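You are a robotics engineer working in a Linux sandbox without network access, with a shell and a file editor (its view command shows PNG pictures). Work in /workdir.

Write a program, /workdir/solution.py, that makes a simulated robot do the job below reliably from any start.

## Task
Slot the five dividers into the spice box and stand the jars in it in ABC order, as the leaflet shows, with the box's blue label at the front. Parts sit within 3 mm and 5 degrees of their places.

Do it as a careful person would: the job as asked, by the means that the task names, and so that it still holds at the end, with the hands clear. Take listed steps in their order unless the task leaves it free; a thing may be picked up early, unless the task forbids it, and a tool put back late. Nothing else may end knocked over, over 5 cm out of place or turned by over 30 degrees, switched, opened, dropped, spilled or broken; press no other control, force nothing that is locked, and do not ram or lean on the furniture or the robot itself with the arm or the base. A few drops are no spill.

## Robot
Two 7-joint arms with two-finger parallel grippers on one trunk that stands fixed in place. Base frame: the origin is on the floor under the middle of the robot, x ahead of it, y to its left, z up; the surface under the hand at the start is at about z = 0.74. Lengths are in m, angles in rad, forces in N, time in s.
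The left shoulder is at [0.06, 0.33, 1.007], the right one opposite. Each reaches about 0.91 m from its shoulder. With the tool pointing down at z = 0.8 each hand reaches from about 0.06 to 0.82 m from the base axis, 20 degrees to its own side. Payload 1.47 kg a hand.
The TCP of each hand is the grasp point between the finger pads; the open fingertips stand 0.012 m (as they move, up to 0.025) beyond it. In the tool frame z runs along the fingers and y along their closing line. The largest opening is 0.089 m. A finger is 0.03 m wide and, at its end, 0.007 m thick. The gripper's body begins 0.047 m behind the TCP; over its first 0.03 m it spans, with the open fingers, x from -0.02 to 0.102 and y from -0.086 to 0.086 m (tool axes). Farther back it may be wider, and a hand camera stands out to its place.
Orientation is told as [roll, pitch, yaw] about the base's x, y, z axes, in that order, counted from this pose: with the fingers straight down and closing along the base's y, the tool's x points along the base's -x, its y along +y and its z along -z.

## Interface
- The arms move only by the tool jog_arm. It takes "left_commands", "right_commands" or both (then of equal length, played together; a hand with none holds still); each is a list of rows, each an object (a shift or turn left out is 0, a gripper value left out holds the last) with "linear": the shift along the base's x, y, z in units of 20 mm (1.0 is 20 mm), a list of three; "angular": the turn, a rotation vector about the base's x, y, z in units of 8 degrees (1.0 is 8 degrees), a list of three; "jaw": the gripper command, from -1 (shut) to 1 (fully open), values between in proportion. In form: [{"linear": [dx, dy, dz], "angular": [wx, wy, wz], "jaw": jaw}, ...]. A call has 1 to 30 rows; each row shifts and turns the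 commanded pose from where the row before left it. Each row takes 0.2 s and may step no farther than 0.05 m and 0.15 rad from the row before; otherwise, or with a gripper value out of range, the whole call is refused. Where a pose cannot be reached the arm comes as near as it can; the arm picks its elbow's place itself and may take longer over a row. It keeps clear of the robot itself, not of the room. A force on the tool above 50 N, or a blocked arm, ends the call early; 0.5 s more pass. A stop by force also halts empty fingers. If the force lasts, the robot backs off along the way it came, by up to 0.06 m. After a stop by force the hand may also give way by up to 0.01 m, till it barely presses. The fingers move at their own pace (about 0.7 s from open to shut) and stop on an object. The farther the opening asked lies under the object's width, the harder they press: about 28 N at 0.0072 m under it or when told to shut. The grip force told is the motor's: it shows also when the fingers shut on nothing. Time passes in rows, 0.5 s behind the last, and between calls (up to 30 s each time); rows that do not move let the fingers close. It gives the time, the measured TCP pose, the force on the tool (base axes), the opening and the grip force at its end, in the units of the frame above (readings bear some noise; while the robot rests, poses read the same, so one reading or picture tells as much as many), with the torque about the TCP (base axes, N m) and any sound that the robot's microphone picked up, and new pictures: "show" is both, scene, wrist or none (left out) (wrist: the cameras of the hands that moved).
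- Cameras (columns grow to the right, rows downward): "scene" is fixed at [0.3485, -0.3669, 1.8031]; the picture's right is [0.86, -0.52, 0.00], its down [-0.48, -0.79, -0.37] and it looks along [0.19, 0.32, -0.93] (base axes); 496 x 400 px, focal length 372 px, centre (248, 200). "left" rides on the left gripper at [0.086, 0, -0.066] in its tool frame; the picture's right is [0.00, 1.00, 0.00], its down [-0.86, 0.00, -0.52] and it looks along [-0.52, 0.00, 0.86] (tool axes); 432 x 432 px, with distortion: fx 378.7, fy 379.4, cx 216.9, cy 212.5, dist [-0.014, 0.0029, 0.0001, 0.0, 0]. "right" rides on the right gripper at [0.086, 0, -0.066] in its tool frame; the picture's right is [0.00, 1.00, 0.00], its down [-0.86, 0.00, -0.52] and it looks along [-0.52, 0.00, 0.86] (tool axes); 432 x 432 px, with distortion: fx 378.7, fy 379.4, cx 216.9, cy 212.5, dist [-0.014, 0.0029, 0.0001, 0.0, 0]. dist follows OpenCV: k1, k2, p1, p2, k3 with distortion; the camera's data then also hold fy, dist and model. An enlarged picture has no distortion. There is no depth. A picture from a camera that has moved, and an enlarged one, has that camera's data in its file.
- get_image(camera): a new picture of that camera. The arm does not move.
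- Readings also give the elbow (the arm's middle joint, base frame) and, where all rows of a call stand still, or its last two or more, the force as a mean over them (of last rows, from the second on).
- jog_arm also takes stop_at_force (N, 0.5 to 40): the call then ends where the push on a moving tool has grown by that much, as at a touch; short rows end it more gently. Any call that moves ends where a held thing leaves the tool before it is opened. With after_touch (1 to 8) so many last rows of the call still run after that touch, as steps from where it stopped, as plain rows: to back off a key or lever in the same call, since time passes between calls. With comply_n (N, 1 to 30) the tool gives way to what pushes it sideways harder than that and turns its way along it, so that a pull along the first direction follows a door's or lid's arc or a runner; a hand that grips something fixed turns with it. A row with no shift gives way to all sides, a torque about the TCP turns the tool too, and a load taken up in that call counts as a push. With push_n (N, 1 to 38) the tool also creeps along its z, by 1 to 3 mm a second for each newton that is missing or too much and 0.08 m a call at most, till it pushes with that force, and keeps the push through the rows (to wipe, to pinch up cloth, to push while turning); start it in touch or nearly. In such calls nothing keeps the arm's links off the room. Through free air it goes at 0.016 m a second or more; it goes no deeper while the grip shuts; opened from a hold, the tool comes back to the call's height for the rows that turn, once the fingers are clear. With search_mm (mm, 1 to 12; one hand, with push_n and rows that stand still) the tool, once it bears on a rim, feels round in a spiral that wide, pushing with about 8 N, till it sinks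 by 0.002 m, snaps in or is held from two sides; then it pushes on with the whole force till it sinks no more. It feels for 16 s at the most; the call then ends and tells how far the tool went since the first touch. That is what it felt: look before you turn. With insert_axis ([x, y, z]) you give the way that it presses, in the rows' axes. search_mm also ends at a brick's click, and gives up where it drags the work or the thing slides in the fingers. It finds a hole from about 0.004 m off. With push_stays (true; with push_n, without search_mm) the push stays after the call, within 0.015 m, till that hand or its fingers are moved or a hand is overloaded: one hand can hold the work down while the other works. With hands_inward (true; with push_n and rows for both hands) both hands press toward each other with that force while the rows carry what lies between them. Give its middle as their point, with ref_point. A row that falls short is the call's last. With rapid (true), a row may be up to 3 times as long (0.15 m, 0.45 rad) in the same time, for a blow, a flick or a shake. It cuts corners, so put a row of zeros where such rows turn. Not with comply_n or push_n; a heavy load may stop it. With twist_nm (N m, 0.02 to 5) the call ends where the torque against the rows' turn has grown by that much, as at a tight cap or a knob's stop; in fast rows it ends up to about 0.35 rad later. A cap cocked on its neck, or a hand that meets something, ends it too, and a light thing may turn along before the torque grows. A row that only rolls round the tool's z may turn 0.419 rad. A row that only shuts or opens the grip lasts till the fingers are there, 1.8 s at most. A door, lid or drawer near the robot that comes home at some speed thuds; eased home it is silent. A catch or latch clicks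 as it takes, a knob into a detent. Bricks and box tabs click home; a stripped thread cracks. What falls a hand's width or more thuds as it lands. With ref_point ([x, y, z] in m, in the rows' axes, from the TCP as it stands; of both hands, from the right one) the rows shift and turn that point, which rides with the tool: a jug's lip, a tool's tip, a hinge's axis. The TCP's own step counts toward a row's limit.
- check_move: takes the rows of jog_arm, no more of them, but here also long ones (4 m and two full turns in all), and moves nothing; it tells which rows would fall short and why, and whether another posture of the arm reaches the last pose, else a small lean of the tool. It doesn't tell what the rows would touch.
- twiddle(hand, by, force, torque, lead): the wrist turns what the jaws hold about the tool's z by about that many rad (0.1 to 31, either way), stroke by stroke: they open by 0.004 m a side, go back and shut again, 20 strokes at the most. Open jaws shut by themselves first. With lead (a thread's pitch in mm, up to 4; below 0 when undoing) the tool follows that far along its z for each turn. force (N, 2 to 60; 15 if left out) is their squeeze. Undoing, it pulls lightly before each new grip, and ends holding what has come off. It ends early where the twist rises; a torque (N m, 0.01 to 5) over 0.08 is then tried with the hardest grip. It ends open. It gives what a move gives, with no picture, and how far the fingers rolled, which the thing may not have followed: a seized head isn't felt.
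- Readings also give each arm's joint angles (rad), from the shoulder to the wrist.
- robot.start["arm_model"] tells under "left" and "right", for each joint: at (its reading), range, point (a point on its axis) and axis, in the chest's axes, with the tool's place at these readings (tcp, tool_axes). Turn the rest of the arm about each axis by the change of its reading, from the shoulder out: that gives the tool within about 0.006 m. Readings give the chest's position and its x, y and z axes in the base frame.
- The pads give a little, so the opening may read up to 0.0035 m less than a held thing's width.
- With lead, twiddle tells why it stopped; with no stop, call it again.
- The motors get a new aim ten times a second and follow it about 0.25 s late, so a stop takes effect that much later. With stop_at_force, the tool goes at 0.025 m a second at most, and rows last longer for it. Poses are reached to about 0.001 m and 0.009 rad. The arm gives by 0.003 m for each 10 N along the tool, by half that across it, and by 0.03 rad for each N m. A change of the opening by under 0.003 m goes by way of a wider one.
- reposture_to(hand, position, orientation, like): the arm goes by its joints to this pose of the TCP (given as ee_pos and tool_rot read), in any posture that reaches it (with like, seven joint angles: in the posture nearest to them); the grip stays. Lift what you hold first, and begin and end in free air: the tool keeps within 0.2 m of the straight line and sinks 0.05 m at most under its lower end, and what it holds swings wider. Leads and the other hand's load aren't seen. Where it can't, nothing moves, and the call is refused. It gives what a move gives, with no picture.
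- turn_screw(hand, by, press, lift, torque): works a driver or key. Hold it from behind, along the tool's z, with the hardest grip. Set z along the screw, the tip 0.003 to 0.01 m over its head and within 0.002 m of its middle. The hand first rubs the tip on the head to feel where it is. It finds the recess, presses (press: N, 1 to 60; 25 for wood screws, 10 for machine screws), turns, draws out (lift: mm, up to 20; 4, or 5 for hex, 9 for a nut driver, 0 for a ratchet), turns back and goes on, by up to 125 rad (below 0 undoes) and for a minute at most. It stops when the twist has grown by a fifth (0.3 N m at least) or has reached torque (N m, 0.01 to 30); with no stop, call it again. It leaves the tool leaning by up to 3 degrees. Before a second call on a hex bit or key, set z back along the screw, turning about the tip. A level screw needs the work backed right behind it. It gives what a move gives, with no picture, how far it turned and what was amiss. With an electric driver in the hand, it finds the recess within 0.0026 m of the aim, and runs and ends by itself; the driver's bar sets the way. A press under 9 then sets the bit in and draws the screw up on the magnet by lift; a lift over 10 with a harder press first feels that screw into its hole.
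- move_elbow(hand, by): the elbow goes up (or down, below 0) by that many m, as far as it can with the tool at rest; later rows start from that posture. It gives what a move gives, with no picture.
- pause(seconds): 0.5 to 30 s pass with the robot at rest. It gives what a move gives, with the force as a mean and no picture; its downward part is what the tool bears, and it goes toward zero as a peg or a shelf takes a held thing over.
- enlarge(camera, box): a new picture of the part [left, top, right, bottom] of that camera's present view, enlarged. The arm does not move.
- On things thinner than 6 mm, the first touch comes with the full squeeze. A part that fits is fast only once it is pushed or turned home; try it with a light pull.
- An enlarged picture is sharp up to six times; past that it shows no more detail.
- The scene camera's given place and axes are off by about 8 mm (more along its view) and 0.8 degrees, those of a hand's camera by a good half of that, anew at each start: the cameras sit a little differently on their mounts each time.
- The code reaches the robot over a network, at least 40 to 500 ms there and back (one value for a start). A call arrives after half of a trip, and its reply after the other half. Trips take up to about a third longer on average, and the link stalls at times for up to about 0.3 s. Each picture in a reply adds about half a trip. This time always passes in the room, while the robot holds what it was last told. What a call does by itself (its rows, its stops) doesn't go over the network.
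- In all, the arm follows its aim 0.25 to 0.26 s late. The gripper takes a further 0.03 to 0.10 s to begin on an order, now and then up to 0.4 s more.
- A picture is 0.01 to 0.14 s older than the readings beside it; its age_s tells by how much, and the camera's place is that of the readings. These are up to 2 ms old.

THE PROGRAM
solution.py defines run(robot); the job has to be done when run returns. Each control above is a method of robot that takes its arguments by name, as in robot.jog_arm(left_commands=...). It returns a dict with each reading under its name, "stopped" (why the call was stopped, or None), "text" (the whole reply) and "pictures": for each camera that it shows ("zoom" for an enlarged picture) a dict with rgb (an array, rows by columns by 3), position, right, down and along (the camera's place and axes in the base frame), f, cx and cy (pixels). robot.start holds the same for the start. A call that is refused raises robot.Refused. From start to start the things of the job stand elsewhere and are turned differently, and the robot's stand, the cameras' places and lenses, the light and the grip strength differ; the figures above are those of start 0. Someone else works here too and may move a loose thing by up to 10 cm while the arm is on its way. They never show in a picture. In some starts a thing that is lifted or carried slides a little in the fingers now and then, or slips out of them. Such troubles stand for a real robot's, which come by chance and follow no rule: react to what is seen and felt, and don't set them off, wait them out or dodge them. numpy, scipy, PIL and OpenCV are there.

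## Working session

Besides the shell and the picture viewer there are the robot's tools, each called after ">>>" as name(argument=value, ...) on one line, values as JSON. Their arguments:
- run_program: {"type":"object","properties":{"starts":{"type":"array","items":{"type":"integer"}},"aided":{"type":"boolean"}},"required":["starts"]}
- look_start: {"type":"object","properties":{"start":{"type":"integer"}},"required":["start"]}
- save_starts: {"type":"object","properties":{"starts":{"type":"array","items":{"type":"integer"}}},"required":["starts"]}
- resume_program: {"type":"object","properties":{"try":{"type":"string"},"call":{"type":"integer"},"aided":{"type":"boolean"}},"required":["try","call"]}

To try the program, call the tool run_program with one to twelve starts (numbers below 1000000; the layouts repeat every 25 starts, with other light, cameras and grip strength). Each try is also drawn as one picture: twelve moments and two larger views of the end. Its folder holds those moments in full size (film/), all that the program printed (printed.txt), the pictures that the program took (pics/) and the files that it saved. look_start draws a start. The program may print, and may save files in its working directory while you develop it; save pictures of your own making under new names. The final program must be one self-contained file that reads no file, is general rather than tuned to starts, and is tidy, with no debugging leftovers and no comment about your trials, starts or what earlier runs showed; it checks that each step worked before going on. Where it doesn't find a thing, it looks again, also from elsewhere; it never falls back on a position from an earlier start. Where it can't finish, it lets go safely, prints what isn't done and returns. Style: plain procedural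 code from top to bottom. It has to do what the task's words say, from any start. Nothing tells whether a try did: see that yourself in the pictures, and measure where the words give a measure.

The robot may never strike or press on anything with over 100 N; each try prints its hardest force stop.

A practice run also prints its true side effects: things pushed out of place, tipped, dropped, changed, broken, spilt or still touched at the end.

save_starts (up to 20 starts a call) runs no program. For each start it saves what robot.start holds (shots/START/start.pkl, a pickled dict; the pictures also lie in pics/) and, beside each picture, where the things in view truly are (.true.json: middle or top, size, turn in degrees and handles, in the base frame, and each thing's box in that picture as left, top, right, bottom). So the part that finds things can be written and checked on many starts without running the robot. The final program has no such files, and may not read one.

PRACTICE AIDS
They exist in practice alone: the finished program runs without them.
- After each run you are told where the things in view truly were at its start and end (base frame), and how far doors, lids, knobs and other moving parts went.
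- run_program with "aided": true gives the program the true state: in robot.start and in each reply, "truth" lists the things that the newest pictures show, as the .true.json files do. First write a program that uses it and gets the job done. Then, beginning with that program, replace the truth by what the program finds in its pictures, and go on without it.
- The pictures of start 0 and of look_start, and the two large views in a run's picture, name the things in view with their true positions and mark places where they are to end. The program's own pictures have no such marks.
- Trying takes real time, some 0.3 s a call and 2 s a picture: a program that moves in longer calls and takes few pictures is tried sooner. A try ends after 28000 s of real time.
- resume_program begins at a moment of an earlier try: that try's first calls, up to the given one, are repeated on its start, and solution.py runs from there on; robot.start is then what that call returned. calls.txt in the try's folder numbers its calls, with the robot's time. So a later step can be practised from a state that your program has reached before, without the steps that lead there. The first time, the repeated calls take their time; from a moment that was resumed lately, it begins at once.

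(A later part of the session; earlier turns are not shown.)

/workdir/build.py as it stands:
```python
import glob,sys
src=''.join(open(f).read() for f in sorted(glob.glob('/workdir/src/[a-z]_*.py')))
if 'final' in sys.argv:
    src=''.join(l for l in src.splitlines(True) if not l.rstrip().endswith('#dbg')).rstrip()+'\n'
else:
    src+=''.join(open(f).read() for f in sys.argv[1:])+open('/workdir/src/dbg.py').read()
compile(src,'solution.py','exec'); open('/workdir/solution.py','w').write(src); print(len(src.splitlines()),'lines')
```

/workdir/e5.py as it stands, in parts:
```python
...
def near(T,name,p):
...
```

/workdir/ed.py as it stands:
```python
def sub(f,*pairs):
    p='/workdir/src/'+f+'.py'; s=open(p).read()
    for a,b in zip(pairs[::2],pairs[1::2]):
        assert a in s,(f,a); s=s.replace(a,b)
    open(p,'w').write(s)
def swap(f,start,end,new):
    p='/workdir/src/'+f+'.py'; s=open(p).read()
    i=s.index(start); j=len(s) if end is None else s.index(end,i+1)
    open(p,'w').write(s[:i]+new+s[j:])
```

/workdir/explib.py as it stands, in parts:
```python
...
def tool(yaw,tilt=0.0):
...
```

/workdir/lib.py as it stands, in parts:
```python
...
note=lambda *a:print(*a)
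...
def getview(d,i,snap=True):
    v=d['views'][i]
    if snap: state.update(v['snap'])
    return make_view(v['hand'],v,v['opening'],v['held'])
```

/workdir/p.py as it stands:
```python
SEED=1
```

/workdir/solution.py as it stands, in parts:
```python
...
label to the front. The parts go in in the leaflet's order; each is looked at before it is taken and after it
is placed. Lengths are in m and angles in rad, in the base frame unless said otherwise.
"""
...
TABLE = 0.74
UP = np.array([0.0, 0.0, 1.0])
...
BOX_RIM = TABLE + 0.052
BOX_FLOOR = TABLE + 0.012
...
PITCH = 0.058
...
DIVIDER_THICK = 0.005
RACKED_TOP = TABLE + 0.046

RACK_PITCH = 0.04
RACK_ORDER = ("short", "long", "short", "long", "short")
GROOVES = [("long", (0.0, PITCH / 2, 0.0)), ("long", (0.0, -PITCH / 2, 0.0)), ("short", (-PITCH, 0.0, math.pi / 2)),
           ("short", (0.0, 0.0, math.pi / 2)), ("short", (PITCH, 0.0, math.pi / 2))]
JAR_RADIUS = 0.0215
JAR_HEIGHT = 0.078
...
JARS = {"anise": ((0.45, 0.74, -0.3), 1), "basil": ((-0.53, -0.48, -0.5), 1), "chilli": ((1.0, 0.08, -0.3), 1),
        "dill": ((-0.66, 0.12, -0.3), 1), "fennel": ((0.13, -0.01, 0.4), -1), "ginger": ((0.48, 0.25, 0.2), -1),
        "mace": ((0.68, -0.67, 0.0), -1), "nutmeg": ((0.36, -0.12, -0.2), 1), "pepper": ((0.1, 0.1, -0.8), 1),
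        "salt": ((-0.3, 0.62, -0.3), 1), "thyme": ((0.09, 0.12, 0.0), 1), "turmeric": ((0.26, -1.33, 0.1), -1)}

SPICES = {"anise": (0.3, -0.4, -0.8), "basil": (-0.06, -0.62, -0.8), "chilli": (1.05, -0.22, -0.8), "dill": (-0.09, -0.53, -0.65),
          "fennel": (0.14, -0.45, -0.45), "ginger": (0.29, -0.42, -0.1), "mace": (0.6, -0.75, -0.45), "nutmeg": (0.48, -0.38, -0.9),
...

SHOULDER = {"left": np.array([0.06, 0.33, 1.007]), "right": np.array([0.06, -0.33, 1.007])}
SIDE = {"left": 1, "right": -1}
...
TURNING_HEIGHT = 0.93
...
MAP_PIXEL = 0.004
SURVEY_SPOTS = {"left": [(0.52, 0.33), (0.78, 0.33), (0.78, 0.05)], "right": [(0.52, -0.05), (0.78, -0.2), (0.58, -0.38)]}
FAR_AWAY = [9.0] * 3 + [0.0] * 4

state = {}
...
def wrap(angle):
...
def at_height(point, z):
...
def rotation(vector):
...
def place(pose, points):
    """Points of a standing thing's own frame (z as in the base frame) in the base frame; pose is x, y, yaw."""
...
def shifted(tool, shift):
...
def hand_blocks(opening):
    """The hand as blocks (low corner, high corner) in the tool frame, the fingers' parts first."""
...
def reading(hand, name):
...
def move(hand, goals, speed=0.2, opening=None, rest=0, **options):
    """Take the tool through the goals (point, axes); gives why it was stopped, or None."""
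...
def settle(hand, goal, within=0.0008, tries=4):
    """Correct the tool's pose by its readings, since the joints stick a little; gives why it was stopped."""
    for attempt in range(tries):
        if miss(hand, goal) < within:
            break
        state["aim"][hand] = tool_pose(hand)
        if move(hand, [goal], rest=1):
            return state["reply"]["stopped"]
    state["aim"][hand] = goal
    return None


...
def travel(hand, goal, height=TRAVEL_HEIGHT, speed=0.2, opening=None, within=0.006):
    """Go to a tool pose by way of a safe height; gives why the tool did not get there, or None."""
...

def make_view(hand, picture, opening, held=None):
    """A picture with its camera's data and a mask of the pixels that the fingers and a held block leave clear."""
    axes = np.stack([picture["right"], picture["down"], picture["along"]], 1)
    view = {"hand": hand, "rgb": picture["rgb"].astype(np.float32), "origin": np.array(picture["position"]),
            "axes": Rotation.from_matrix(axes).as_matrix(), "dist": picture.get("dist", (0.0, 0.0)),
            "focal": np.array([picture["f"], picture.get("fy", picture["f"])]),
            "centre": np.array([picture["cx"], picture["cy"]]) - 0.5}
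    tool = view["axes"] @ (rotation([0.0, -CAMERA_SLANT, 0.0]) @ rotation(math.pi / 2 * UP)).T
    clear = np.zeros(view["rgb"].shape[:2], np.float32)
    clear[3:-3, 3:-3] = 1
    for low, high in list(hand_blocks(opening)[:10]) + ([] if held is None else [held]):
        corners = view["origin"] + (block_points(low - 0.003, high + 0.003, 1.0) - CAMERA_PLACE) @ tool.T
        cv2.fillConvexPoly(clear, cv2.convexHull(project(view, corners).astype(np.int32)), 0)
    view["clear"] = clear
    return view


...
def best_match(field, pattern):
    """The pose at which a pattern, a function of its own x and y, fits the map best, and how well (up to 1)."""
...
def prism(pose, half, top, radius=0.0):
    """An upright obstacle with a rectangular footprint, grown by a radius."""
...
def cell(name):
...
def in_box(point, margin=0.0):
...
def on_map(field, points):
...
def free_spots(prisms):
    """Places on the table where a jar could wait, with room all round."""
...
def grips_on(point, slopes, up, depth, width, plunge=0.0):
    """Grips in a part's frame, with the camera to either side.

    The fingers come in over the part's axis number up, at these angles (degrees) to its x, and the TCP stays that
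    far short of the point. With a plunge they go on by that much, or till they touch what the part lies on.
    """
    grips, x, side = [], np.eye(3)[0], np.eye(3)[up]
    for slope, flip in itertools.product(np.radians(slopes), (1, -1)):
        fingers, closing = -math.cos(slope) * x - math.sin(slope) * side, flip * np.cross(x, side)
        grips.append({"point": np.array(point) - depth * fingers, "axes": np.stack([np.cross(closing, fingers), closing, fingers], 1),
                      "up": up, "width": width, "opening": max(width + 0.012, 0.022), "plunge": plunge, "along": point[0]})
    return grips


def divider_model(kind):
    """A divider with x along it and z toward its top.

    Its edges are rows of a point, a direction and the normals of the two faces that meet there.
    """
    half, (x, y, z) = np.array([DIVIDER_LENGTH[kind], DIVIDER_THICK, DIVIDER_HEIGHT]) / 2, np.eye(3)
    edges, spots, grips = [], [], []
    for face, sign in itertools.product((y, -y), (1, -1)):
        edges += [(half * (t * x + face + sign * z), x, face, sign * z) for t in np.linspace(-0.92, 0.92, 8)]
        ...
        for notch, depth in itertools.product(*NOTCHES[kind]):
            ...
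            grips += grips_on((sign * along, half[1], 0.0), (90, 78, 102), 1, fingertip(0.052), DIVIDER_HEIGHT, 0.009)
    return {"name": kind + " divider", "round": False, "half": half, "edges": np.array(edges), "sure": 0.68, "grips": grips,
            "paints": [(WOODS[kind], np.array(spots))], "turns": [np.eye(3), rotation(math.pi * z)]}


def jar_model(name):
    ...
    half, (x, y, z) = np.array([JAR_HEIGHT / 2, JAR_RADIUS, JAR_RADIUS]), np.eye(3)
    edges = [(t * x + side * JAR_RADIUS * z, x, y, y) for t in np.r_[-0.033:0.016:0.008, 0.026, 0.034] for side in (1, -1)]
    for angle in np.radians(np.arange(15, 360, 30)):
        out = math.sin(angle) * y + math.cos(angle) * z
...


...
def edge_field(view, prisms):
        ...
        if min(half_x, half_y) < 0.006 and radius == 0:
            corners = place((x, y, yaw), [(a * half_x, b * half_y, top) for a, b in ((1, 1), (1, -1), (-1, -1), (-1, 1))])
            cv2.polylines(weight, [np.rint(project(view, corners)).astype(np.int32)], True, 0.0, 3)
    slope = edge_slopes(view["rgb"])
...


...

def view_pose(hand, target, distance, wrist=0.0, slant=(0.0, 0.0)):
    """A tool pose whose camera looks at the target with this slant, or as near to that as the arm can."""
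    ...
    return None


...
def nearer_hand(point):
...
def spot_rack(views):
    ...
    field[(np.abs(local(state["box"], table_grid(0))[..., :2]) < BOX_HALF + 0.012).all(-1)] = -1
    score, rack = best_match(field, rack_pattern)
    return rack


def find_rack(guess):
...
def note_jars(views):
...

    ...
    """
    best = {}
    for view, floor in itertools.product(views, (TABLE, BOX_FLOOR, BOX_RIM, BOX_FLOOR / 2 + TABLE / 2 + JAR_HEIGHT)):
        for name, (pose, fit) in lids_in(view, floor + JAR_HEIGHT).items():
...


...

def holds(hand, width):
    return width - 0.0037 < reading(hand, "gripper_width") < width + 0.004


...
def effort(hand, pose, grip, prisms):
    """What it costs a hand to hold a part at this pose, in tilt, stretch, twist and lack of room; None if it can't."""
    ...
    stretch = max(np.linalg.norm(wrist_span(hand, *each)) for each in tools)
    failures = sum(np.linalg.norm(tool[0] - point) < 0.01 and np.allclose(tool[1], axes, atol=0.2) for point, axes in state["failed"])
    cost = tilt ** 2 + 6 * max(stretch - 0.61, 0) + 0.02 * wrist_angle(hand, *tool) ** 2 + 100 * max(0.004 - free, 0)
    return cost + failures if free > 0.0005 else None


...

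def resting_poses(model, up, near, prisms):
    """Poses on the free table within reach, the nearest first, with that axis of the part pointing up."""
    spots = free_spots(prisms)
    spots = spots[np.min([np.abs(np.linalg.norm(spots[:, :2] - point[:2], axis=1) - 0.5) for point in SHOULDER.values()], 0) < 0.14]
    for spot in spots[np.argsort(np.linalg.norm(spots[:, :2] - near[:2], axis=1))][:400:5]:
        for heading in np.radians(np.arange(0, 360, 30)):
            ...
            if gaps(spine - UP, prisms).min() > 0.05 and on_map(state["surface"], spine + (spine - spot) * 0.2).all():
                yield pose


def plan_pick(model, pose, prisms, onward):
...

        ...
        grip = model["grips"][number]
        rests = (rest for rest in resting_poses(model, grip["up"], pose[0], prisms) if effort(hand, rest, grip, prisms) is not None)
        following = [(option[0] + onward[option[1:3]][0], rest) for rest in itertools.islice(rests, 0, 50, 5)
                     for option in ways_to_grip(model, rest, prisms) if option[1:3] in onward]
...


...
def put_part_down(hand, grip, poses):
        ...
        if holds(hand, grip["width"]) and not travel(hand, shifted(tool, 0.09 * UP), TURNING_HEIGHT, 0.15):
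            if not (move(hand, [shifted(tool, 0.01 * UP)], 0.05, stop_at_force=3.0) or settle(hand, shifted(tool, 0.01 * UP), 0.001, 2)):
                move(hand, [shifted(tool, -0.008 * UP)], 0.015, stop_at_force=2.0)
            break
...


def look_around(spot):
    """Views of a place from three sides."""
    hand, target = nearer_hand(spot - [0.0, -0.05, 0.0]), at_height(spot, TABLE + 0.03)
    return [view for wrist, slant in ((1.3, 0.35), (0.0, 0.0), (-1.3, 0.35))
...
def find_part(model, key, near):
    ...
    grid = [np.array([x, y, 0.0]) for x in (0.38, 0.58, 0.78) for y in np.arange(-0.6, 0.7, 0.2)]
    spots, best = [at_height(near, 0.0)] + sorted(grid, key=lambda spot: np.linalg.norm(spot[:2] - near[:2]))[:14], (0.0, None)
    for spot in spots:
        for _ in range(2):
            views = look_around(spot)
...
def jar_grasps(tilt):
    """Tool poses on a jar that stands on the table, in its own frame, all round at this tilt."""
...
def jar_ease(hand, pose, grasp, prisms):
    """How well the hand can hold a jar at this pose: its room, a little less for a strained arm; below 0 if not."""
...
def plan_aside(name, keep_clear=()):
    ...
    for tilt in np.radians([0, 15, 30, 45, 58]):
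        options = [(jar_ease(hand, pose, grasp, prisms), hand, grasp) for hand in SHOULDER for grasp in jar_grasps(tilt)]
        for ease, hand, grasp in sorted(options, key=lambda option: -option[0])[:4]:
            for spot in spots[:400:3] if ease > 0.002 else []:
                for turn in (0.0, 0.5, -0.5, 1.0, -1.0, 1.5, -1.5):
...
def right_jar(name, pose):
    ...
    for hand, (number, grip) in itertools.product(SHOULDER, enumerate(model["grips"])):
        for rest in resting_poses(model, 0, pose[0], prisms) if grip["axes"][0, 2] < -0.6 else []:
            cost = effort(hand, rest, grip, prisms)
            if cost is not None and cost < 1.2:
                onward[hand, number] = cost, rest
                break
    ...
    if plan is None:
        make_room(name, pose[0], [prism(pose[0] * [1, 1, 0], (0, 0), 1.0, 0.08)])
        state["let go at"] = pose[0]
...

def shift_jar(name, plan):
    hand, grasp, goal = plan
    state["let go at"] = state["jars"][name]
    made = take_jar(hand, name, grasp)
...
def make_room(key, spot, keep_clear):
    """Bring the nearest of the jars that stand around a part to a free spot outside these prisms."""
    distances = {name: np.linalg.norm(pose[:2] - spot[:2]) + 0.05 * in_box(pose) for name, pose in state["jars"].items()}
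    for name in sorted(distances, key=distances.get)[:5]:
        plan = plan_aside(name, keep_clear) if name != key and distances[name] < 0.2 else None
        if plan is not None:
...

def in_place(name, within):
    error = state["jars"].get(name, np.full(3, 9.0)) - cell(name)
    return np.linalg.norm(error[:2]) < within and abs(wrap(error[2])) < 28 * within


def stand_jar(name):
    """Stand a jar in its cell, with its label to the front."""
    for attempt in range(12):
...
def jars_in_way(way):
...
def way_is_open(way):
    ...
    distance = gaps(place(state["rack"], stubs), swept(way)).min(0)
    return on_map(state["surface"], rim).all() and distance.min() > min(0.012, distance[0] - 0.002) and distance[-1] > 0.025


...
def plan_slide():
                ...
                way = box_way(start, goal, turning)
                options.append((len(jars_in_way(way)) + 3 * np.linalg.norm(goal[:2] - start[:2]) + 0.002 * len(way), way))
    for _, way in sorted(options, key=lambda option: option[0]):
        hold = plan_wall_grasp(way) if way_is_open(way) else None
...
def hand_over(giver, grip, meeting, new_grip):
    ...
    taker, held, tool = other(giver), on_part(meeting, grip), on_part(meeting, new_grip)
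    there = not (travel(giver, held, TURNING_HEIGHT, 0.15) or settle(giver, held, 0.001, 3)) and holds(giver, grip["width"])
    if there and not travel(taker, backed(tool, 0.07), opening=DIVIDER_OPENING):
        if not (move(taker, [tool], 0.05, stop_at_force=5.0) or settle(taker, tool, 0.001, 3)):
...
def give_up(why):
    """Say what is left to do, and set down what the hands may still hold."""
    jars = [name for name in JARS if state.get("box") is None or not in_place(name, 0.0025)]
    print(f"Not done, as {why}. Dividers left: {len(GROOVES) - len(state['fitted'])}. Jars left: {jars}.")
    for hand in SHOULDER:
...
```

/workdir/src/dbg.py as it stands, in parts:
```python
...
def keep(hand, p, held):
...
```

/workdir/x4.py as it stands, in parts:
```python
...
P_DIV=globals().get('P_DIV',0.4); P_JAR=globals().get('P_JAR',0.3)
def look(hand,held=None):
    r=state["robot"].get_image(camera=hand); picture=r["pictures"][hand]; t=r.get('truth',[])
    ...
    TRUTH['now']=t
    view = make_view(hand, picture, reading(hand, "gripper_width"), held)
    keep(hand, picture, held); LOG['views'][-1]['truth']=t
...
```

```bash
cd /workdir && rm -rf src_bak_028 && cp -r src src_bak_028 && PYTHONPATH=/workdir python - <<'E'
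from ed import *
swap('a_head','SPICES = {','SHOULDER = ','''# The shades of the spices and of the dividers' wood, against the table's.
SPICES = {"anise": (0.3, -0.4, -0.8), "basil": (-0.06, -0.62, -0.8), "chilli": (1.05, -0.22, -0.8),
          "dill": (-0.09, -0.53, -0.65), "fennel": (0.14, -0.45, -0.45), "ginger": (0.29, -0.42, -0.1),
          "mace": (0.6, -0.75, -0.45), "nutmeg": (0.48, -0.38, -0.9), "pepper": (0.17, -0.03, -1.15),
          "salt": (0.11, 0.07, 0.15), "thyme": (0.06, -0.45, -0.75), "turmeric": (0.45, -1.15, -0.2)}
WOODS = {"long": (0.5, -0.15, -0.4), "short": (0.25, -0.25, 0.3)}

# For each stage of the search for a part's pose: the edges' blur (pixels), the guesses kept and the step.
SEARCH_STAGES = [(4.0, 300, 0.003), (2.5, 100, 0.002), (1.5, 40, 0.001), (0.8, 12, 0.0005), (0.6, 4, 0.00025)]

''')
sub('a_head','''RACKED_TOP = TABLE + 0.046
''','''RACKED_TOP = TABLE + 0.046

# Where the notches lie along a divider, and heights (from its middle) at which their sides show.
NOTCHES = {"long": ((-PITCH, 0.0, PITCH), (0.006, 0.015)), "short": ((-PITCH / 2, PITCH / 2), (-0.004, -0.01, -0.016))}
''','''(0.78, 0.05)], "right"''','''(0.78, 0.05)],
                "right"''','''is placed. Lengths are in m and angles in rad, in the base frame unless said otherwise.''',
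'''is placed. A part that has been moved or has slipped is searched for, picked up as it lies and set right.
Lengths are in m and angles in rad, in the base frame unless said otherwise.''')
sub('c_move','''    for attempt in range(tries):
        note('  settle', hand, attempt, ''','''    for _ in range(tries):
        note('  settle', hand, ''')
sub('d_pics','def make_view(hand, picture, opening, held=None):','def make_view(hand, picture, opening):','the fingers and a held block leave clear','the fingers leave clear',
'list(hand_blocks(opening)[:10]) + ([] if held is None else [held])','hand_blocks(opening)[:10]')
swap('h_look','def look(hand','def view_pose','''def look(hand):
    picture = state["robot"].get_image(camera=hand)["pictures"][hand]
    keep(hand, picture, None)  #dbg
    return make_view(hand, picture, reading(hand, "gripper_width"))


''')
sub('h_look','''    score, rack = best_match(field, rack_pattern)
    note('rack', round(score, 2), rack.round(3))  #dbg
    return rack
''','''    return best_match(field, rack_pattern)[1]
''','BOX_FLOOR / 2 + TABLE / 2 + JAR_HEIGHT','(TABLE + BOX_FLOOR) / 2 + JAR_HEIGHT',
'''    best = {}
    for view, floor in itertools.product(views, (TABLE, BOX_FLOOR, BOX_RIM, (TABLE + BOX_FLOOR) / 2 + JAR_HEIGHT)):''','''    best, on_lids = {}, (TABLE + BOX_FLOOR) / 2 + JAR_HEIGHT
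    for view, floor in itertools.product(views, (TABLE, BOX_FLOOR, BOX_RIM, on_lids)):''')
sub('g_spot','''        grips.append({"point": np.array(point) - depth * fingers, "axes": np.stack([np.cross(closing, fingers), closing, fingers], 1),
                      "up": up, "width": width, "opening": max(width + 0.012, 0.022), "plunge": plunge, "along": point[0]})
''','''        axes = np.stack([np.cross(closing, fingers), closing, fingers], 1)
        grips.append({"point": np.array(point) - depth * fingers, "axes": axes, "along": point[0], "up": up,
                      "width": width, "opening": max(width + 0.012, 0.022), "plunge": plunge})
''','''"edges": np.array(edges), "sure": 0.68, "grips": grips,
            "paints": [(WOODS[kind], np.array(spots))], "turns": [np.eye(3), rotation(math.pi * z)]}''','''"edges": np.array(edges), "sure": 0.68,
            "paints": [(WOODS[kind], np.array(spots))], "grips": grips, "turns": [np.eye(3), rotation(math.pi * z)]}''',
'''    edges = [(t * x + side * JAR_RADIUS * z, x, y, y) for t in np.r_[-0.033:0.016:0.008, 0.026, 0.034] for side in (1, -1)]
''','''    stations = np.r_[-0.033:0.016:0.008, 0.026, 0.034]
    edges = [(t * x + side * JAR_RADIUS * z, x, y, y) for t in stations for side in (1, -1)]
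''','''            corners = place((x, y, yaw), [(a * half_x, b * half_y, top) for a, b in ((1, 1), (1, -1), (-1, -1), (-1, 1))])
''','''            signs = np.array([(1, 1, 1), (1, -1, 1), (-1, -1, 1), (-1, 1, 1)])
            corners = place((x, y, yaw), signs * [half_x, half_y, top])
''','''    Its edges are rows of a point, a direction and the normals of the two faces that meet there.
''','''    Its edges are rows of a point, a direction and the normals of the two faces that meet there. Its paints are
    shades with the spots that have them, its turns leave it looking the same, and a find scores over "sure".
''')
sub('h_pick','''    failures = sum(np.linalg.norm(tool[0] - point) < 0.01 and np.allclose(tool[1], axes, atol=0.2) for point, axes in state["failed"])
''','''    failures = sum(np.linalg.norm(tool[0] - point) < 0.01 and np.allclose(tool[1], axes, atol=0.2)
                   for point, axes in state["failed"])
''','''def resting_poses(model, up, near, prisms):
    """Poses on the free table within reach, the nearest first, with that axis of the part pointing up."""
    spots = free_spots(prisms)
    spots = spots[np.min([np.abs(np.linalg.norm(spots[:, :2] - point[:2], axis=1) - 0.5) for point in SHOULDER.values()], 0) < 0.14]
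''','''def resting_poses(hand, model, grip, up, near, prisms):
    """Poses on the free table, the nearest first, at which this grip can leave a part with that axis pointing up."""
    spots = free_spots(prisms)
    distances = np.array([np.linalg.norm(spots[:, :2] - shoulder[:2], axis=1) for shoulder in SHOULDER.values()])
    spots = spots[np.abs(distances - 0.5).min(0) < 0.14]
''','''                yield pose
''','''                if effort(hand, pose, grip, prisms) is not None:
                    yield pose
''','''        rests = (rest for rest in resting_poses(model, grip["up"], pose[0], prisms) if effort(hand, rest, grip, prisms) is not None)
''','''        rests = resting_poses(hand, model, grip, grip["up"], pose[0], prisms)
''','''            if not (move(hand, [shifted(tool, 0.01 * UP)], 0.05, stop_at_force=3.0) or settle(hand, shifted(tool, 0.01 * UP), 0.001, 2)):
''','''            near = shifted(tool, 0.01 * UP)
            if not (move(hand, [near], 0.05, stop_at_force=3.0) or settle(hand, near, 0.001, 2)):
''','''    spots, best = [at_height(near, 0.0)] + sorted(grid, key=lambda spot: np.linalg.norm(spot[:2] - near[:2]))[:14], (0.0, None)
    for spot in spots:
''','''    grid.sort(key=lambda spot: np.linalg.norm(spot[:2] - near[:2]))
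    best = (0.0, None)
    for spot in [at_height(near, 0.0)] + grid[:14]:
''','''def holds(hand, width):
''','''def holds(hand, width):
    """Whether the fingers, whose pads give a little, are shut on a thing of this width."""
''','nearer_hand(spot - [0.0, -0.05, 0.0])','nearer_hand(spot + [0.0, 0.05, 0.0])')
sub('i_jars','''        options = [(jar_ease(hand, pose, grasp, prisms), hand, grasp) for hand in SHOULDER for grasp in jar_grasps(tilt)]
''','''        options = [(jar_ease(hand, pose, grasp, prisms), hand, grasp)
                   for hand, grasp in itertools.product(SHOULDER, jar_grasps(tilt))]
''','''        for rest in resting_poses(model, 0, pose[0], prisms) if grip["axes"][0, 2] < -0.6 else []:
            cost = effort(hand, rest, grip, prisms)
            if cost is not None and cost < 1.2:
''','''        for rest in resting_poses(hand, model, grip, 0, pose[0], prisms) if grip["axes"][0, 2] < -0.6 else []:
            cost = effort(hand, rest, grip, prisms)
            if cost < 1.2:
''','''    distances = {name: np.linalg.norm(pose[:2] - spot[:2]) + 0.05 * in_box(pose) for name, pose in state["jars"].items()}
''','''    distances = {name: np.linalg.norm(pose[:2] - spot[:2]) + 0.05 * in_box(pose)
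                 for name, pose in state["jars"].items()}
''','prism(pose[0] * [1, 1, 0], (0, 0), 1.0, 0.08)','prism(at_height(pose[0], 0), (0, 0), 1.0, 0.08)',
'''def shift_jar(name, plan):
''','''def shift_jar(name, plan):
    """Move a jar as planned; if it isn't seen standing after that, find it."""
''','''def in_place(name, within):
    error = state["jars"].get(name, np.full(3, 9.0)) - cell(name)
    return np.linalg.norm(error[:2]) < within and abs(wrap(error[2])) < 28 * within
''','''def in_place(name, within):
    """Whether a jar was last seen that near the middle of its cell, and turned by 1.6 degrees a mm of that at most."""
    if name not in state["jars"]:
        return False
    error = state["jars"][name] - cell(name)
    return np.linalg.norm(error[:2]) < within and abs(wrap(error[2])) < 28 * within
''')
sub('j_box','''    return on_map(state["surface"], rim).all() and distance.min() > min(0.012, distance[0] - 0.002) and distance[-1] > 0.025
''','''    clear_of_rack = distance.min() > min(0.012, distance[0] - 0.002) and distance[-1] > 0.025
    return clear_of_rack and on_map(state["surface"], rim).all()
''','''                options.append((len(jars_in_way(way)) + 3 * np.linalg.norm(goal[:2] - start[:2]) + 0.002 * len(way), way))
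''','''                cost = len(jars_in_way(way)) + 3 * np.linalg.norm(goal[:2] - start[:2]) + 0.002 * len(way)
                options.append((cost, way))
''')
sub('k_div','''    there = not (travel(giver, held, TURNING_HEIGHT, 0.15) or settle(giver, held, 0.001, 3)) and holds(giver, grip["width"])
    if there and not travel''','''    there = not (travel(giver, held, TURNING_HEIGHT, 0.15) or settle(giver, held, 0.001, 3))
    if there and holds(giver, grip["width"]) and not travel''','''    rests = (rest for rest in resting_poses(model, grip["up"], pose[0], prisms) if effort(hand, rest, grip, prisms) is not None)
''','''    rests = resting_poses(hand, model, grip, grip["up"], pose[0], prisms)
''')
sub('z_run','''    jars = [name for name in JARS if state.get("box") is None or not in_place(name, 0.0025)]
''','''    jars = [name for name in JARS if not in_place(name, 0.0025)]
''')
E
sed -i 's/make_view(hand, picture, reading(hand, "gripper_width"), held)/make_view(hand, picture, reading(hand, "gripper_width"))/' x4.py
sed -i "s/,v\['held'\])/)/" lib.py
python build.py final && awk 'length>120{print FILENAME":"FNR": "$0}' solution.py; python t22.py dj 2>&1 | cut -c1-130 | awk 'NR%3==0 || /NONE/ || /Error/'
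```

```text
1795 lines
2 short [ 0.483 -0.39   0.781] up 1.00 ways 52 right up2 along 0.000 slope 90 tilt 1 wrist 84 room 25.7  t 0.5
5 short [ 0.428 -0.321  0.775] up 0.99 ways 52 right up2 along 0.000 slope 90 tilt 9 wrist 56 room 19.1  t 0.5
8 short [ 0.524 -0.232  0.76 ] up 0.94 ways 52 right up2 along 0.089 slope 90 tilt 19 wrist 16 room 5.1 REST t 1.3
11 short [ 0.497 -0.168  0.796] up -0.01 ways 52 left up1 along -0.060 slope 90 tilt 0 wrist 81 room 6.0  t 0.3
14 short [ 0.456 -0.312  0.78 ] up 1.00 ways 52 right up2 along 0.000 slope 90 tilt 0 wrist 58 room 21.8  t 0.5
17 short [0.516 0.011 0.796] up 0.00 ways 52 left up1 along -0.060 slope 90 tilt 0 wrist 47 room 6.6  t 0.4
multiprocessing.pool.RemoteTraceback: 
    try: right_jar(name,pose)
  File "src", line 1479, in make_room
  File "src", line 355, in use
  File "src", line 227, in tool_pose
KeyError: 'reply'
"""

    if 'j' in sys.argv[1]: print('\n'.join(P.map(jar,range(len(J)))))
    return self._map_async(func, iterable, mapstar, chunksize).get()
    raise self._value
KeyError: 'reply'
```

```bash
cd /workdir && echo "SEED=2; P_DIV=0.45; P_JAR=0.35" > p.py; python build.py p.py x4.py
```

```text
1910 lines
```

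>>> run_program(starts=[410,411,412,413,414,415,416,417], aided=true)

```text
start 410: the program ran to its end; ended at 2170 s after 851 calls; force stops 0; side effects: none; picture: runs/029_start410/film.png
truly, at the start (base frame, m): spice box middle [0.653, -0.074, 0.766], turned -94.0 degrees; long divider middle [0.564, -0.383, 0.766], turned -116.0 degrees; long divider middle [0.492, -0.348, 0.766], turned -116.0 degrees; short divider middle [0.456, -0.33, 0.766], turned -116.0 degrees; short divider middle [0.528, -0.365, 0.766], turned -116.0 degrees; short divider middle [0.6, -0.401, 0.766], turned -116.0 degrees; anise jar middle [0.635, 0.285, 0.779], turned -85.0 degrees; basil jar middle [0.723, 0.194, 0.779], turned -96.0 degrees; chilli jar middle [0.474, 0.321, 0.779], turned -90.0 degrees; dill jar middle [0.624, 0.1, 0.779], turned -101.0 degrees; fennel jar middle [0.849, 0.34, 0.779], turned -64.0 degrees; ginger jar middle [0.474, 0.021, 0.779], turned -125.0 degrees; mace jar middle [0.593, 0.404, 0.779], turned 171.0 degrees; nutmeg jar middle [0.549, 0.305, 0.779], turned -106.0 degrees; pepper jar middle [0.728, 0.101, 0.779], turned -122.0 degrees; salt jar middle [0.629, 0.18, 0.779], turned -102.0 degrees
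truly, at the end (base frame, m): spice box middle [0.485, -0.051, 0.766], turned -90.0 degrees; long divider middle [0.456, -0.05, 0.772], turned 90.0 degrees; long divider middle [0.514, -0.051, 0.772], turned -90.0 degrees; short divider middle [0.485, 0.007, 0.772], turned 180.0 degrees; short divider middle [0.484, -0.05, 0.772], turned 180.0 degrees; short divider middle [0.484, -0.109, 0.772], turned 180.0 degrees; anise jar middle [0.544, 0.037, 0.791], turned -90.0 degrees; basil jar middle [0.543, -0.022, 0.791], turned -91.0 degrees; chilli jar middle [0.542, -0.081, 0.791], turned -90.0 degrees; dill jar middle [0.542, -0.139, 0.791], turned -90.0 degrees; fennel jar middle [0.486, 0.035, 0.791], turned -89.0 degrees; ginger jar middle [0.485, -0.022, 0.791], turned -90.0 degrees; mace jar middle [0.485, -0.081, 0.791], turned -89.0 degrees; nutmeg jar middle [0.484, -0.138, 0.791], turned -90.0 degrees; pepper jar middle [0.428, 0.036, 0.791], turned -91.0 degrees; salt jar middle [0.427, -0.021, 0.791], turned -90.0 degrees

start 411: the program ran to its end; ended at 1319 s after 544 calls; force stops 0; side effects: none; picture: runs/029_start411/film.png
truly, at the start (base frame, m): spice box middle [0.641, -0.044, 0.766], turned -90.0 degrees; long divider middle [0.601, -0.328, 0.766], turned -110.0 degrees; long divider middle [0.526, -0.3, 0.766], turned -110.0 degrees; short divider middle [0.489, -0.286, 0.766], turned -110.0 degrees; short divider middle [0.564, -0.314, 0.766], turned -110.0 degrees; short divider middle [0.639, -0.342, 0.766], turned -110.0 degrees; anise jar middle [0.637, 0.343, 0.779], turned -84.0 degrees; basil jar middle [0.72, 0.259, 0.779], turned -90.0 degrees; chilli jar middle [0.535, 0.41, 0.779], turned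 -81.0 degrees; dill jar middle [0.636, 0.167, 0.779], turned -113.0 degrees; fennel jar middle [0.796, 0.406, 0.779], turned -42.0 degrees; ginger jar middle [0.53, 0.16, 0.779], turned -93.0 degrees; mace jar middle [0.606, 0.45, 0.779], turned -90.0 degrees; nutmeg jar middle [0.556, 0.322, 0.779], turned -120.0 degrees; pepper jar middle [0.764, 0.2, 0.779], turned -94.0 degrees; salt jar middle [0.646, 0.252, 0.779], turned -122.0 degrees
truly, at the end (base frame, m): spice box middle [0.532, -0.007, 0.766], turned -90.0 degrees; long divider middle [0.503, -0.007, 0.772], turned 90.0 degrees; long divider middle [0.561, -0.007, 0.772], turned -90.0 degrees; short divider middle [0.532, 0.05, 0.772], turned 180.0 degrees; short divider middle [0.533, -0.008, 0.772], turned 180.0 degrees; short divider middle [0.531, -0.065, 0.772], turned 180.0 degrees; anise jar middle [0.589, 0.08, 0.791], turned -90.0 degrees; basil jar middle [0.591, 0.021, 0.791], turned -90.0 degrees; chilli jar middle [0.59, -0.037, 0.791], turned -90.0 degrees; dill jar middle [0.588, -0.095, 0.791], turned -90.0 degrees; fennel jar middle [0.532, 0.078, 0.791], turned -90.0 degrees; ginger jar middle [0.532, 0.021, 0.791], turned -90.0 degrees; mace jar middle [0.531, -0.036, 0.791], turned -90.0 degrees; nutmeg jar middle [0.531, -0.094, 0.791], turned -90.0 degrees; pepper jar middle [0.474, 0.079, 0.791], turned -90.0 degrees; salt jar middle [0.474, 0.022, 0.791], turned -90.0 degrees

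start 412: the program ran to its end; ended at 2098 s after 850 calls; force stops 0; side effects: none; picture: runs/029_start412/film.png
truly, at the start (base frame, m): spice box middle [0.726, -0.069, 0.766], turned -96.0 degrees; long divider middle [0.771, -0.347, 0.766], turned -61.0 degrees; long divider middle [0.701, -0.385, 0.766], turned -61.0 degrees; short divider middle [0.666, -0.404, 0.766], turned -61.0 degrees; short divider middle [0.736, -0.366, 0.766], turned -61.0 degrees; short divider middle [0.806, -0.328, 0.766], turned -61.0 degrees; anise jar middle [0.742, 0.277, 0.779], turned -64.0 degrees; basil jar middle [0.859, 0.205, 0.779], turned -103.0 degrees; chilli jar middle [0.558, 0.264, 0.779], turned -95.0 degrees; dill jar middle [0.733, 0.118, 0.779], turned -100.0 degrees; fennel jar middle [0.914, 0.333, 0.779], turned -6.0 degrees; ginger jar middle [0.571, 0.033, 0.779], turned -89.0 degrees; mace jar middle [0.68, 0.394, 0.779], turned -112.0 degrees; nutmeg jar middle [0.624, 0.295, 0.779], turned -89.0 degrees; pepper jar middle [0.884, 0.118, 0.779], turned -87.0 degrees; salt jar middle [0.623, 0.111, 0.779], turned -125.0 degrees
truly, at the end (base frame, m): spice box middle [0.5, -0.035, 0.766], turned -91.0 degrees; long divider middle [0.472, -0.035, 0.772], turned 89.0 degrees; long divider middle [0.529, -0.036, 0.772], turned 89.0 degrees; short divider middle [0.501, 0.023, 0.772], turned 179.0 degrees; short divider middle [0.5, -0.035, 0.772], turned -1.0 degrees; short divider middle [0.5, -0.094, 0.772], turned 179.0 degrees; anise jar middle [0.559, 0.052, 0.791], turned -90.0 degrees; basil jar middle [0.559, -0.007, 0.791], turned -91.0 degrees; chilli jar middle [0.558, -0.064, 0.791], turned -91.0 degrees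; dill jar middle [0.557, -0.122, 0.791], turned -90.0 degrees; fennel jar middle [0.502, 0.051, 0.791], turned -90.0 degrees; ginger jar middle [0.501, -0.006, 0.791], turned -91.0 degrees; mace jar middle [0.5, -0.064, 0.791], turned -90.0 degrees; nutmeg jar middle [0.5, -0.122, 0.791], turned -90.0 degrees; pepper jar middle [0.443, 0.053, 0.791], turned -91.0 degrees; salt jar middle [0.443, -0.004, 0.791], turned -91.0 degrees
Not done, as the thyme jar was not found. Dividers left: 0. Jars left: ['thyme', 'turmeric'].

start 413: the program ran to its end; ended at 615 s after 214 calls; force stops 0; side effects: none; picture: runs/029_start413/film.png
truly, at the start (base frame, m): spice box middle [0.644, 0.016, 0.766], turned 4.0 degrees; long divider middle [0.642, -0.285, 0.766], turned -121.0 degrees; long divider middle [0.574, -0.243, 0.766], turned -121.0 degrees; short divider middle [0.54, -0.222, 0.766], turned -121.0 degrees; short divider middle [0.608, -0.264, 0.766], turned -121.0 degrees; short divider middle [0.676, -0.306, 0.766], turned -121.0 degrees; anise jar middle [0.633, 0.332, 0.779], turned -94.0 degrees; basil jar middle [0.713, 0.251, 0.779], turned -110.0 degrees; chilli jar middle [0.453, 0.42, 0.779], turned -136.0 degrees; dill jar middle [0.62, 0.166, 0.779], turned -96.0 degrees; fennel jar middle [0.801, 0.299, 0.779], turned -76.0 degrees; ginger jar middle [0.513, 0.186, 0.779], turned -68.0 degrees; mace jar middle [0.611, 0.448, 0.779], turned -101.0 degrees; nutmeg jar middle [0.547, 0.359, 0.779], turned -120.0 degrees; pepper jar middle [0.722, 0.174, 0.779], turned -91.0 degrees; salt jar middle [0.627, 0.234, 0.779], turned -90.0 degrees
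truly, at the end (base frame, m): spice box middle [0.443, -0.038, 0.766], turned -89.0 degrees; long divider middle [0.641, -0.285, 0.766], turned -121.0 degrees; long divider middle [0.559, -0.179, 0.778], turned -121.0 degrees; short divider middle [0.54, -0.223, 0.766], turned -121.0 degrees; short divider middle [0.607, -0.264, 0.766], turned -121.0 degrees; short divider middle [0.676, -0.305, 0.766], turned -121.0 degrees; anise jar middle [0.633, 0.332, 0.779], turned -94.0 degrees; basil jar middle [0.713, 0.251, 0.779], turned -110.0 degrees; chilli jar middle [0.453, 0.42, 0.779], turned -136.0 degrees; dill jar middle [0.62, 0.166, 0.779], turned -96.0 degrees; fennel jar middle [0.801, 0.299, 0.779], turned -76.0 degrees; ginger jar middle [0.513, 0.186, 0.779], turned -68.0 degrees; mace jar middle [0.611, 0.448, 0.779], turned -101.0 degrees; nutmeg jar middle [0.547, 0.359, 0.779], turned -120.0 degrees; pepper jar middle [0.722, 0.174, 0.779], turned -91.0 degrees; salt jar middle [0.627, 0.234, 0.779], turned -90.0 degrees
Not done, as the long divider was not found. Dividers left: 5. Jars left: ['anise', 'basil', 'chilli', 'dill', 'fennel', 'ginger', 'mace', 'nutmeg', 'pepper', 'salt', 'thyme', 'turmeric'].

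start 414: the program ran to its end; ended at 1911 s after 898 calls; force stops 0; side effects: none; picture: runs/029_start414/film.png
truly, at the start (base frame, m): spice box middle [0.638, -0.135, 0.766], turned -96.0 degrees; long divider middle [0.685, -0.45, 0.766], turned -105.0 degrees; long divider middle [0.608, -0.429, 0.766], turned -105.0 degrees; short divider middle [0.569, -0.418, 0.766], turned -105.0 degrees; short divider middle [0.647, -0.439, 0.766], turned -105.0 degrees; short divider middle [0.724, -0.46, 0.766], turned -105.0 degrees; anise jar middle [0.695, 0.227, 0.779], turned -91.0 degrees; basil jar middle [0.838, 0.1, 0.779], turned -84.0 degrees; chilli jar middle [0.502, 0.324, 0.779], turned -117.0 degrees; dill jar middle [0.701, 0.064, 0.779], turned 78.0 degrees; fennel jar middle [0.825, 0.312, 0.779], turned -45.0 degrees; ginger jar middle [0.503, 0.067, 0.779], turned 112.0 degrees; mace jar middle [0.743, 0.349, 0.779], turned -89.0 degrees; nutmeg jar middle [0.605, 0.24, 0.779], turned -107.0 degrees; pepper jar middle [0.77, 0.064, 0.779], turned 15.0 degrees; salt jar middle [0.586, 0.078, 0.779], turned -109.0 degrees
truly, at the end (base frame, m): spice box middle [0.439, -0.097, 0.766], turned -90.0 degrees; long divider middle [0.41, -0.097, 0.772], turned -90.0 degrees; long divider middle [0.468, -0.098, 0.772], turned -90.0 degrees; short divider middle [0.439, -0.039, 0.772], turned 180.0 degrees; short divider middle [0.439, -0.097, 0.772], turned 180.0 degrees; short divider middle [0.439, -0.156, 0.772], turned 180.0 degrees; anise jar middle [0.498, -0.01, 0.791], turned -90.0 degrees; basil jar middle [0.498, -0.068, 0.791], turned -90.0 degrees; chilli jar middle [0.497, -0.127, 0.791], turned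 -91.0 degrees; dill jar middle [0.495, -0.185, 0.791], turned -90.0 degrees; fennel jar middle [0.44, -0.009, 0.791], turned -90.0 degrees; ginger jar middle [0.44, -0.068, 0.791], turned -91.0 degrees; mace jar middle [0.438, -0.126, 0.791], turned -90.0 degrees; nutmeg jar middle [0.439, -0.184, 0.791], turned -90.0 degrees; pepper jar middle [0.38, -0.01, 0.791], turned -90.0 degrees; salt jar middle [0.38, -0.067, 0.791], turned -90.0 degrees

start 415: the program ran to its end; ended at 1476 s after 666 calls; force stops 0; side effects: none; picture: runs/029_start415/film.png
truly, at the start (base frame, m): spice box middle [0.637, 0.035, 0.766], turned -90.0 degrees; long divider middle [0.606, -0.283, 0.766], turned -119.0 degrees; long divider middle [0.536, -0.244, 0.766], turned -119.0 degrees; short divider middle [0.501, -0.224, 0.766], turned -119.0 degrees; short divider middle [0.571, -0.263, 0.766], turned -119.0 degrees; short divider middle [0.641, -0.302, 0.766], turned -119.0 degrees; anise jar middle [0.646, 0.389, 0.779], turned -179.0 degrees; basil jar middle [0.747, 0.309, 0.779], turned -111.0 degrees; chilli jar middle [0.525, 0.476, 0.779], turned -127.0 degrees; dill jar middle [0.616, 0.213, 0.779], turned -109.0 degrees; fennel jar middle [0.828, 0.372, 0.779], turned -50.0 degrees; ginger jar middle [0.462, 0.224, 0.779], turned 9.0 degrees; mace jar middle [0.602, 0.505, 0.779], turned -75.0 degrees; nutmeg jar middle [0.455, 0.362, 0.779], turned -139.0 degrees; pepper jar middle [0.722, 0.231, 0.779], turned -102.0 degrees; salt jar middle [0.632, 0.309, 0.779], turned -137.0 degrees
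truly, at the end (base frame, m): spice box middle [0.531, 0.01, 0.766], turned -89.0 degrees; long divider middle [0.502, 0.01, 0.772], turned -89.0 degrees; long divider middle [0.56, 0.011, 0.772], turned -89.0 degrees; short divider middle [0.53, 0.068, 0.772], turned 1.0 degrees; short divider middle [0.531, 0.01, 0.772], turned -179.0 degrees; short divider middle [0.532, -0.048, 0.772], turned -179.0 degrees; anise jar middle [0.586, 0.098, 0.791], turned -89.0 degrees; basil jar middle [0.588, 0.039, 0.791], turned -89.0 degrees; chilli jar middle [0.59, -0.019, 0.791], turned -89.0 degrees; dill jar middle [0.59, -0.077, 0.791], turned -89.0 degrees; fennel jar middle [0.529, 0.096, 0.791], turned -89.0 degrees; ginger jar middle [0.53, 0.04, 0.791], turned -89.0 degrees; mace jar middle [0.532, -0.02, 0.791], turned -88.0 degrees; nutmeg jar middle [0.531, -0.077, 0.791], turned -89.0 degrees; pepper jar middle [0.472, 0.098, 0.791], turned -89.0 degrees; salt jar middle [0.473, 0.039, 0.791], turned -89.0 degrees

start 416: the program ran to its end; ended at 1286 s after 609 calls; force stops 0; side effects: none; picture: runs/029_start416/film.png
truly, at the start (base frame, m): spice box middle [0.617, -0.132, 0.766], turned -86.0 degrees; long divider middle [0.719, -0.386, 0.766], turned -54.0 degrees; long divider middle [0.655, -0.433, 0.766], turned -54.0 degrees; short divider middle [0.622, -0.457, 0.766], turned -54.0 degrees; short divider middle [0.687, -0.409, 0.766], turned -54.0 degrees; short divider middle [0.751, -0.362, 0.766], turned -54.0 degrees; anise jar middle [0.688, 0.232, 0.779], turned -97.0 degrees; basil jar middle [0.756, 0.142, 0.779], turned -83.0 degrees; chilli jar middle [0.525, 0.204, 0.779], turned -129.0 degrees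; dill jar middle [0.695, 0.078, 0.779], turned -99.0 degrees; fennel jar middle [0.786, 0.339, 0.779], turned 143.0 degrees; ginger jar middle [0.583, 0.04, 0.779], turned -98.0 degrees; mace jar middle [0.64, 0.343, 0.779], turned -103.0 degrees; nutmeg jar middle [0.62, 0.255, 0.779], turned -120.0 degrees; pepper jar middle [0.762, 0.0, 0.779], turned -100.0 degrees; salt jar middle [0.676, 0.163, 0.779], turned -111.0 degrees
truly, at the end (base frame, m): spice box middle [0.426, -0.108, 0.766], turned -90.0 degrees; long divider middle [0.397, -0.108, 0.772], turned 90.0 degrees; long divider middle [0.455, -0.108, 0.772], turned 90.0 degrees; short divider middle [0.426, -0.05, 0.772], turned 180.0 degrees; short divider middle [0.426, -0.108, 0.772], turned 180.0 degrees; short divider middle [0.426, -0.166, 0.772], turned 0.0 degrees; anise jar middle [0.484, -0.021, 0.791], turned -89.0 degrees; basil jar middle [0.484, -0.079, 0.791], turned -90.0 degrees; chilli jar middle [0.484, -0.137, 0.791], turned -90.0 degrees; dill jar middle [0.484, -0.196, 0.791], turned -90.0 degrees; fennel jar middle [0.426, -0.02, 0.791], turned -90.0 degrees; ginger jar middle [0.426, -0.077, 0.791], turned -91.0 degrees; mace jar middle [0.427, -0.137, 0.791], turned -89.0 degrees; nutmeg jar middle [0.426, -0.195, 0.791], turned -90.0 degrees; pepper jar middle [0.369, -0.021, 0.791], turned -90.0 degrees; salt jar middle [0.369, -0.078, 0.791], turned -90.0 degrees

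start 417: the program ran to its end; ended at 2295 s after 955 calls; force stops 0; side effects: none; picture: runs/029_start417/film.png
truly, at the start (base frame, m): spice box middle [0.598, 0.01, 0.766], turned -176.0 degrees; long divider middle [0.603, -0.233, 0.766], turned -52.0 degrees; long divider middle [0.54, -0.282, 0.766], turned -52.0 degrees; short divider middle [0.508, -0.307, 0.766], turned -52.0 degrees; short divider middle [0.571, -0.258, 0.766], turned -52.0 degrees; short divider middle [0.635, -0.209, 0.766], turned -52.0 degrees; anise jar middle [0.628, 0.391, 0.779], turned -99.0 degrees; basil jar middle [0.71, 0.29, 0.779], turned -94.0 degrees; chilli jar middle [0.472, 0.482, 0.779], turned -166.0 degrees; dill jar middle [0.625, 0.158, 0.779], turned -113.0 degrees; fennel jar middle [0.774, 0.375, 0.779], turned 90.0 degrees; ginger jar middle [0.543, 0.16, 0.779], turned -95.0 degrees; mace jar middle [0.602, 0.492, 0.779], turned -68.0 degrees; nutmeg jar middle [0.532, 0.389, 0.779], turned -110.0 degrees; pepper jar middle [0.647, 0.238, 0.779], turned -100.0 degrees; salt jar middle [0.63, 0.317, 0.779], turned -116.0 degrees
truly, at the end (base frame, m): spice box middle [0.485, 0.024, 0.766], turned -91.0 degrees; long divider middle [0.456, 0.024, 0.772], turned 89.0 degrees; long divider middle [0.514, 0.024, 0.772], turned 90.0 degrees; short divider middle [0.486, 0.082, 0.772], turned -1.0 degrees; short divider middle [0.485, 0.024, 0.772], turned -1.0 degrees; short divider middle [0.485, -0.034, 0.772], turned -1.0 degrees; anise jar middle [0.545, 0.109, 0.791], turned -90.0 degrees; basil jar middle [0.543, 0.05, 0.791], turned -90.0 degrees; chilli jar middle [0.543, -0.006, 0.791], turned -90.0 degrees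; dill jar middle [0.543, -0.066, 0.791], turned -90.0 degrees; fennel jar middle [0.487, 0.109, 0.791], turned -90.0 degrees; ginger jar middle [0.486, 0.054, 0.791], turned -90.0 degrees; mace jar middle [0.486, -0.006, 0.791], turned -90.0 degrees; nutmeg jar middle [0.486, -0.062, 0.791], turned -92.0 degrees; pepper jar middle [0.43, 0.112, 0.791], turned -91.0 degrees; salt jar middle [0.428, 0.054, 0.791], turned -92.0 degrees
```

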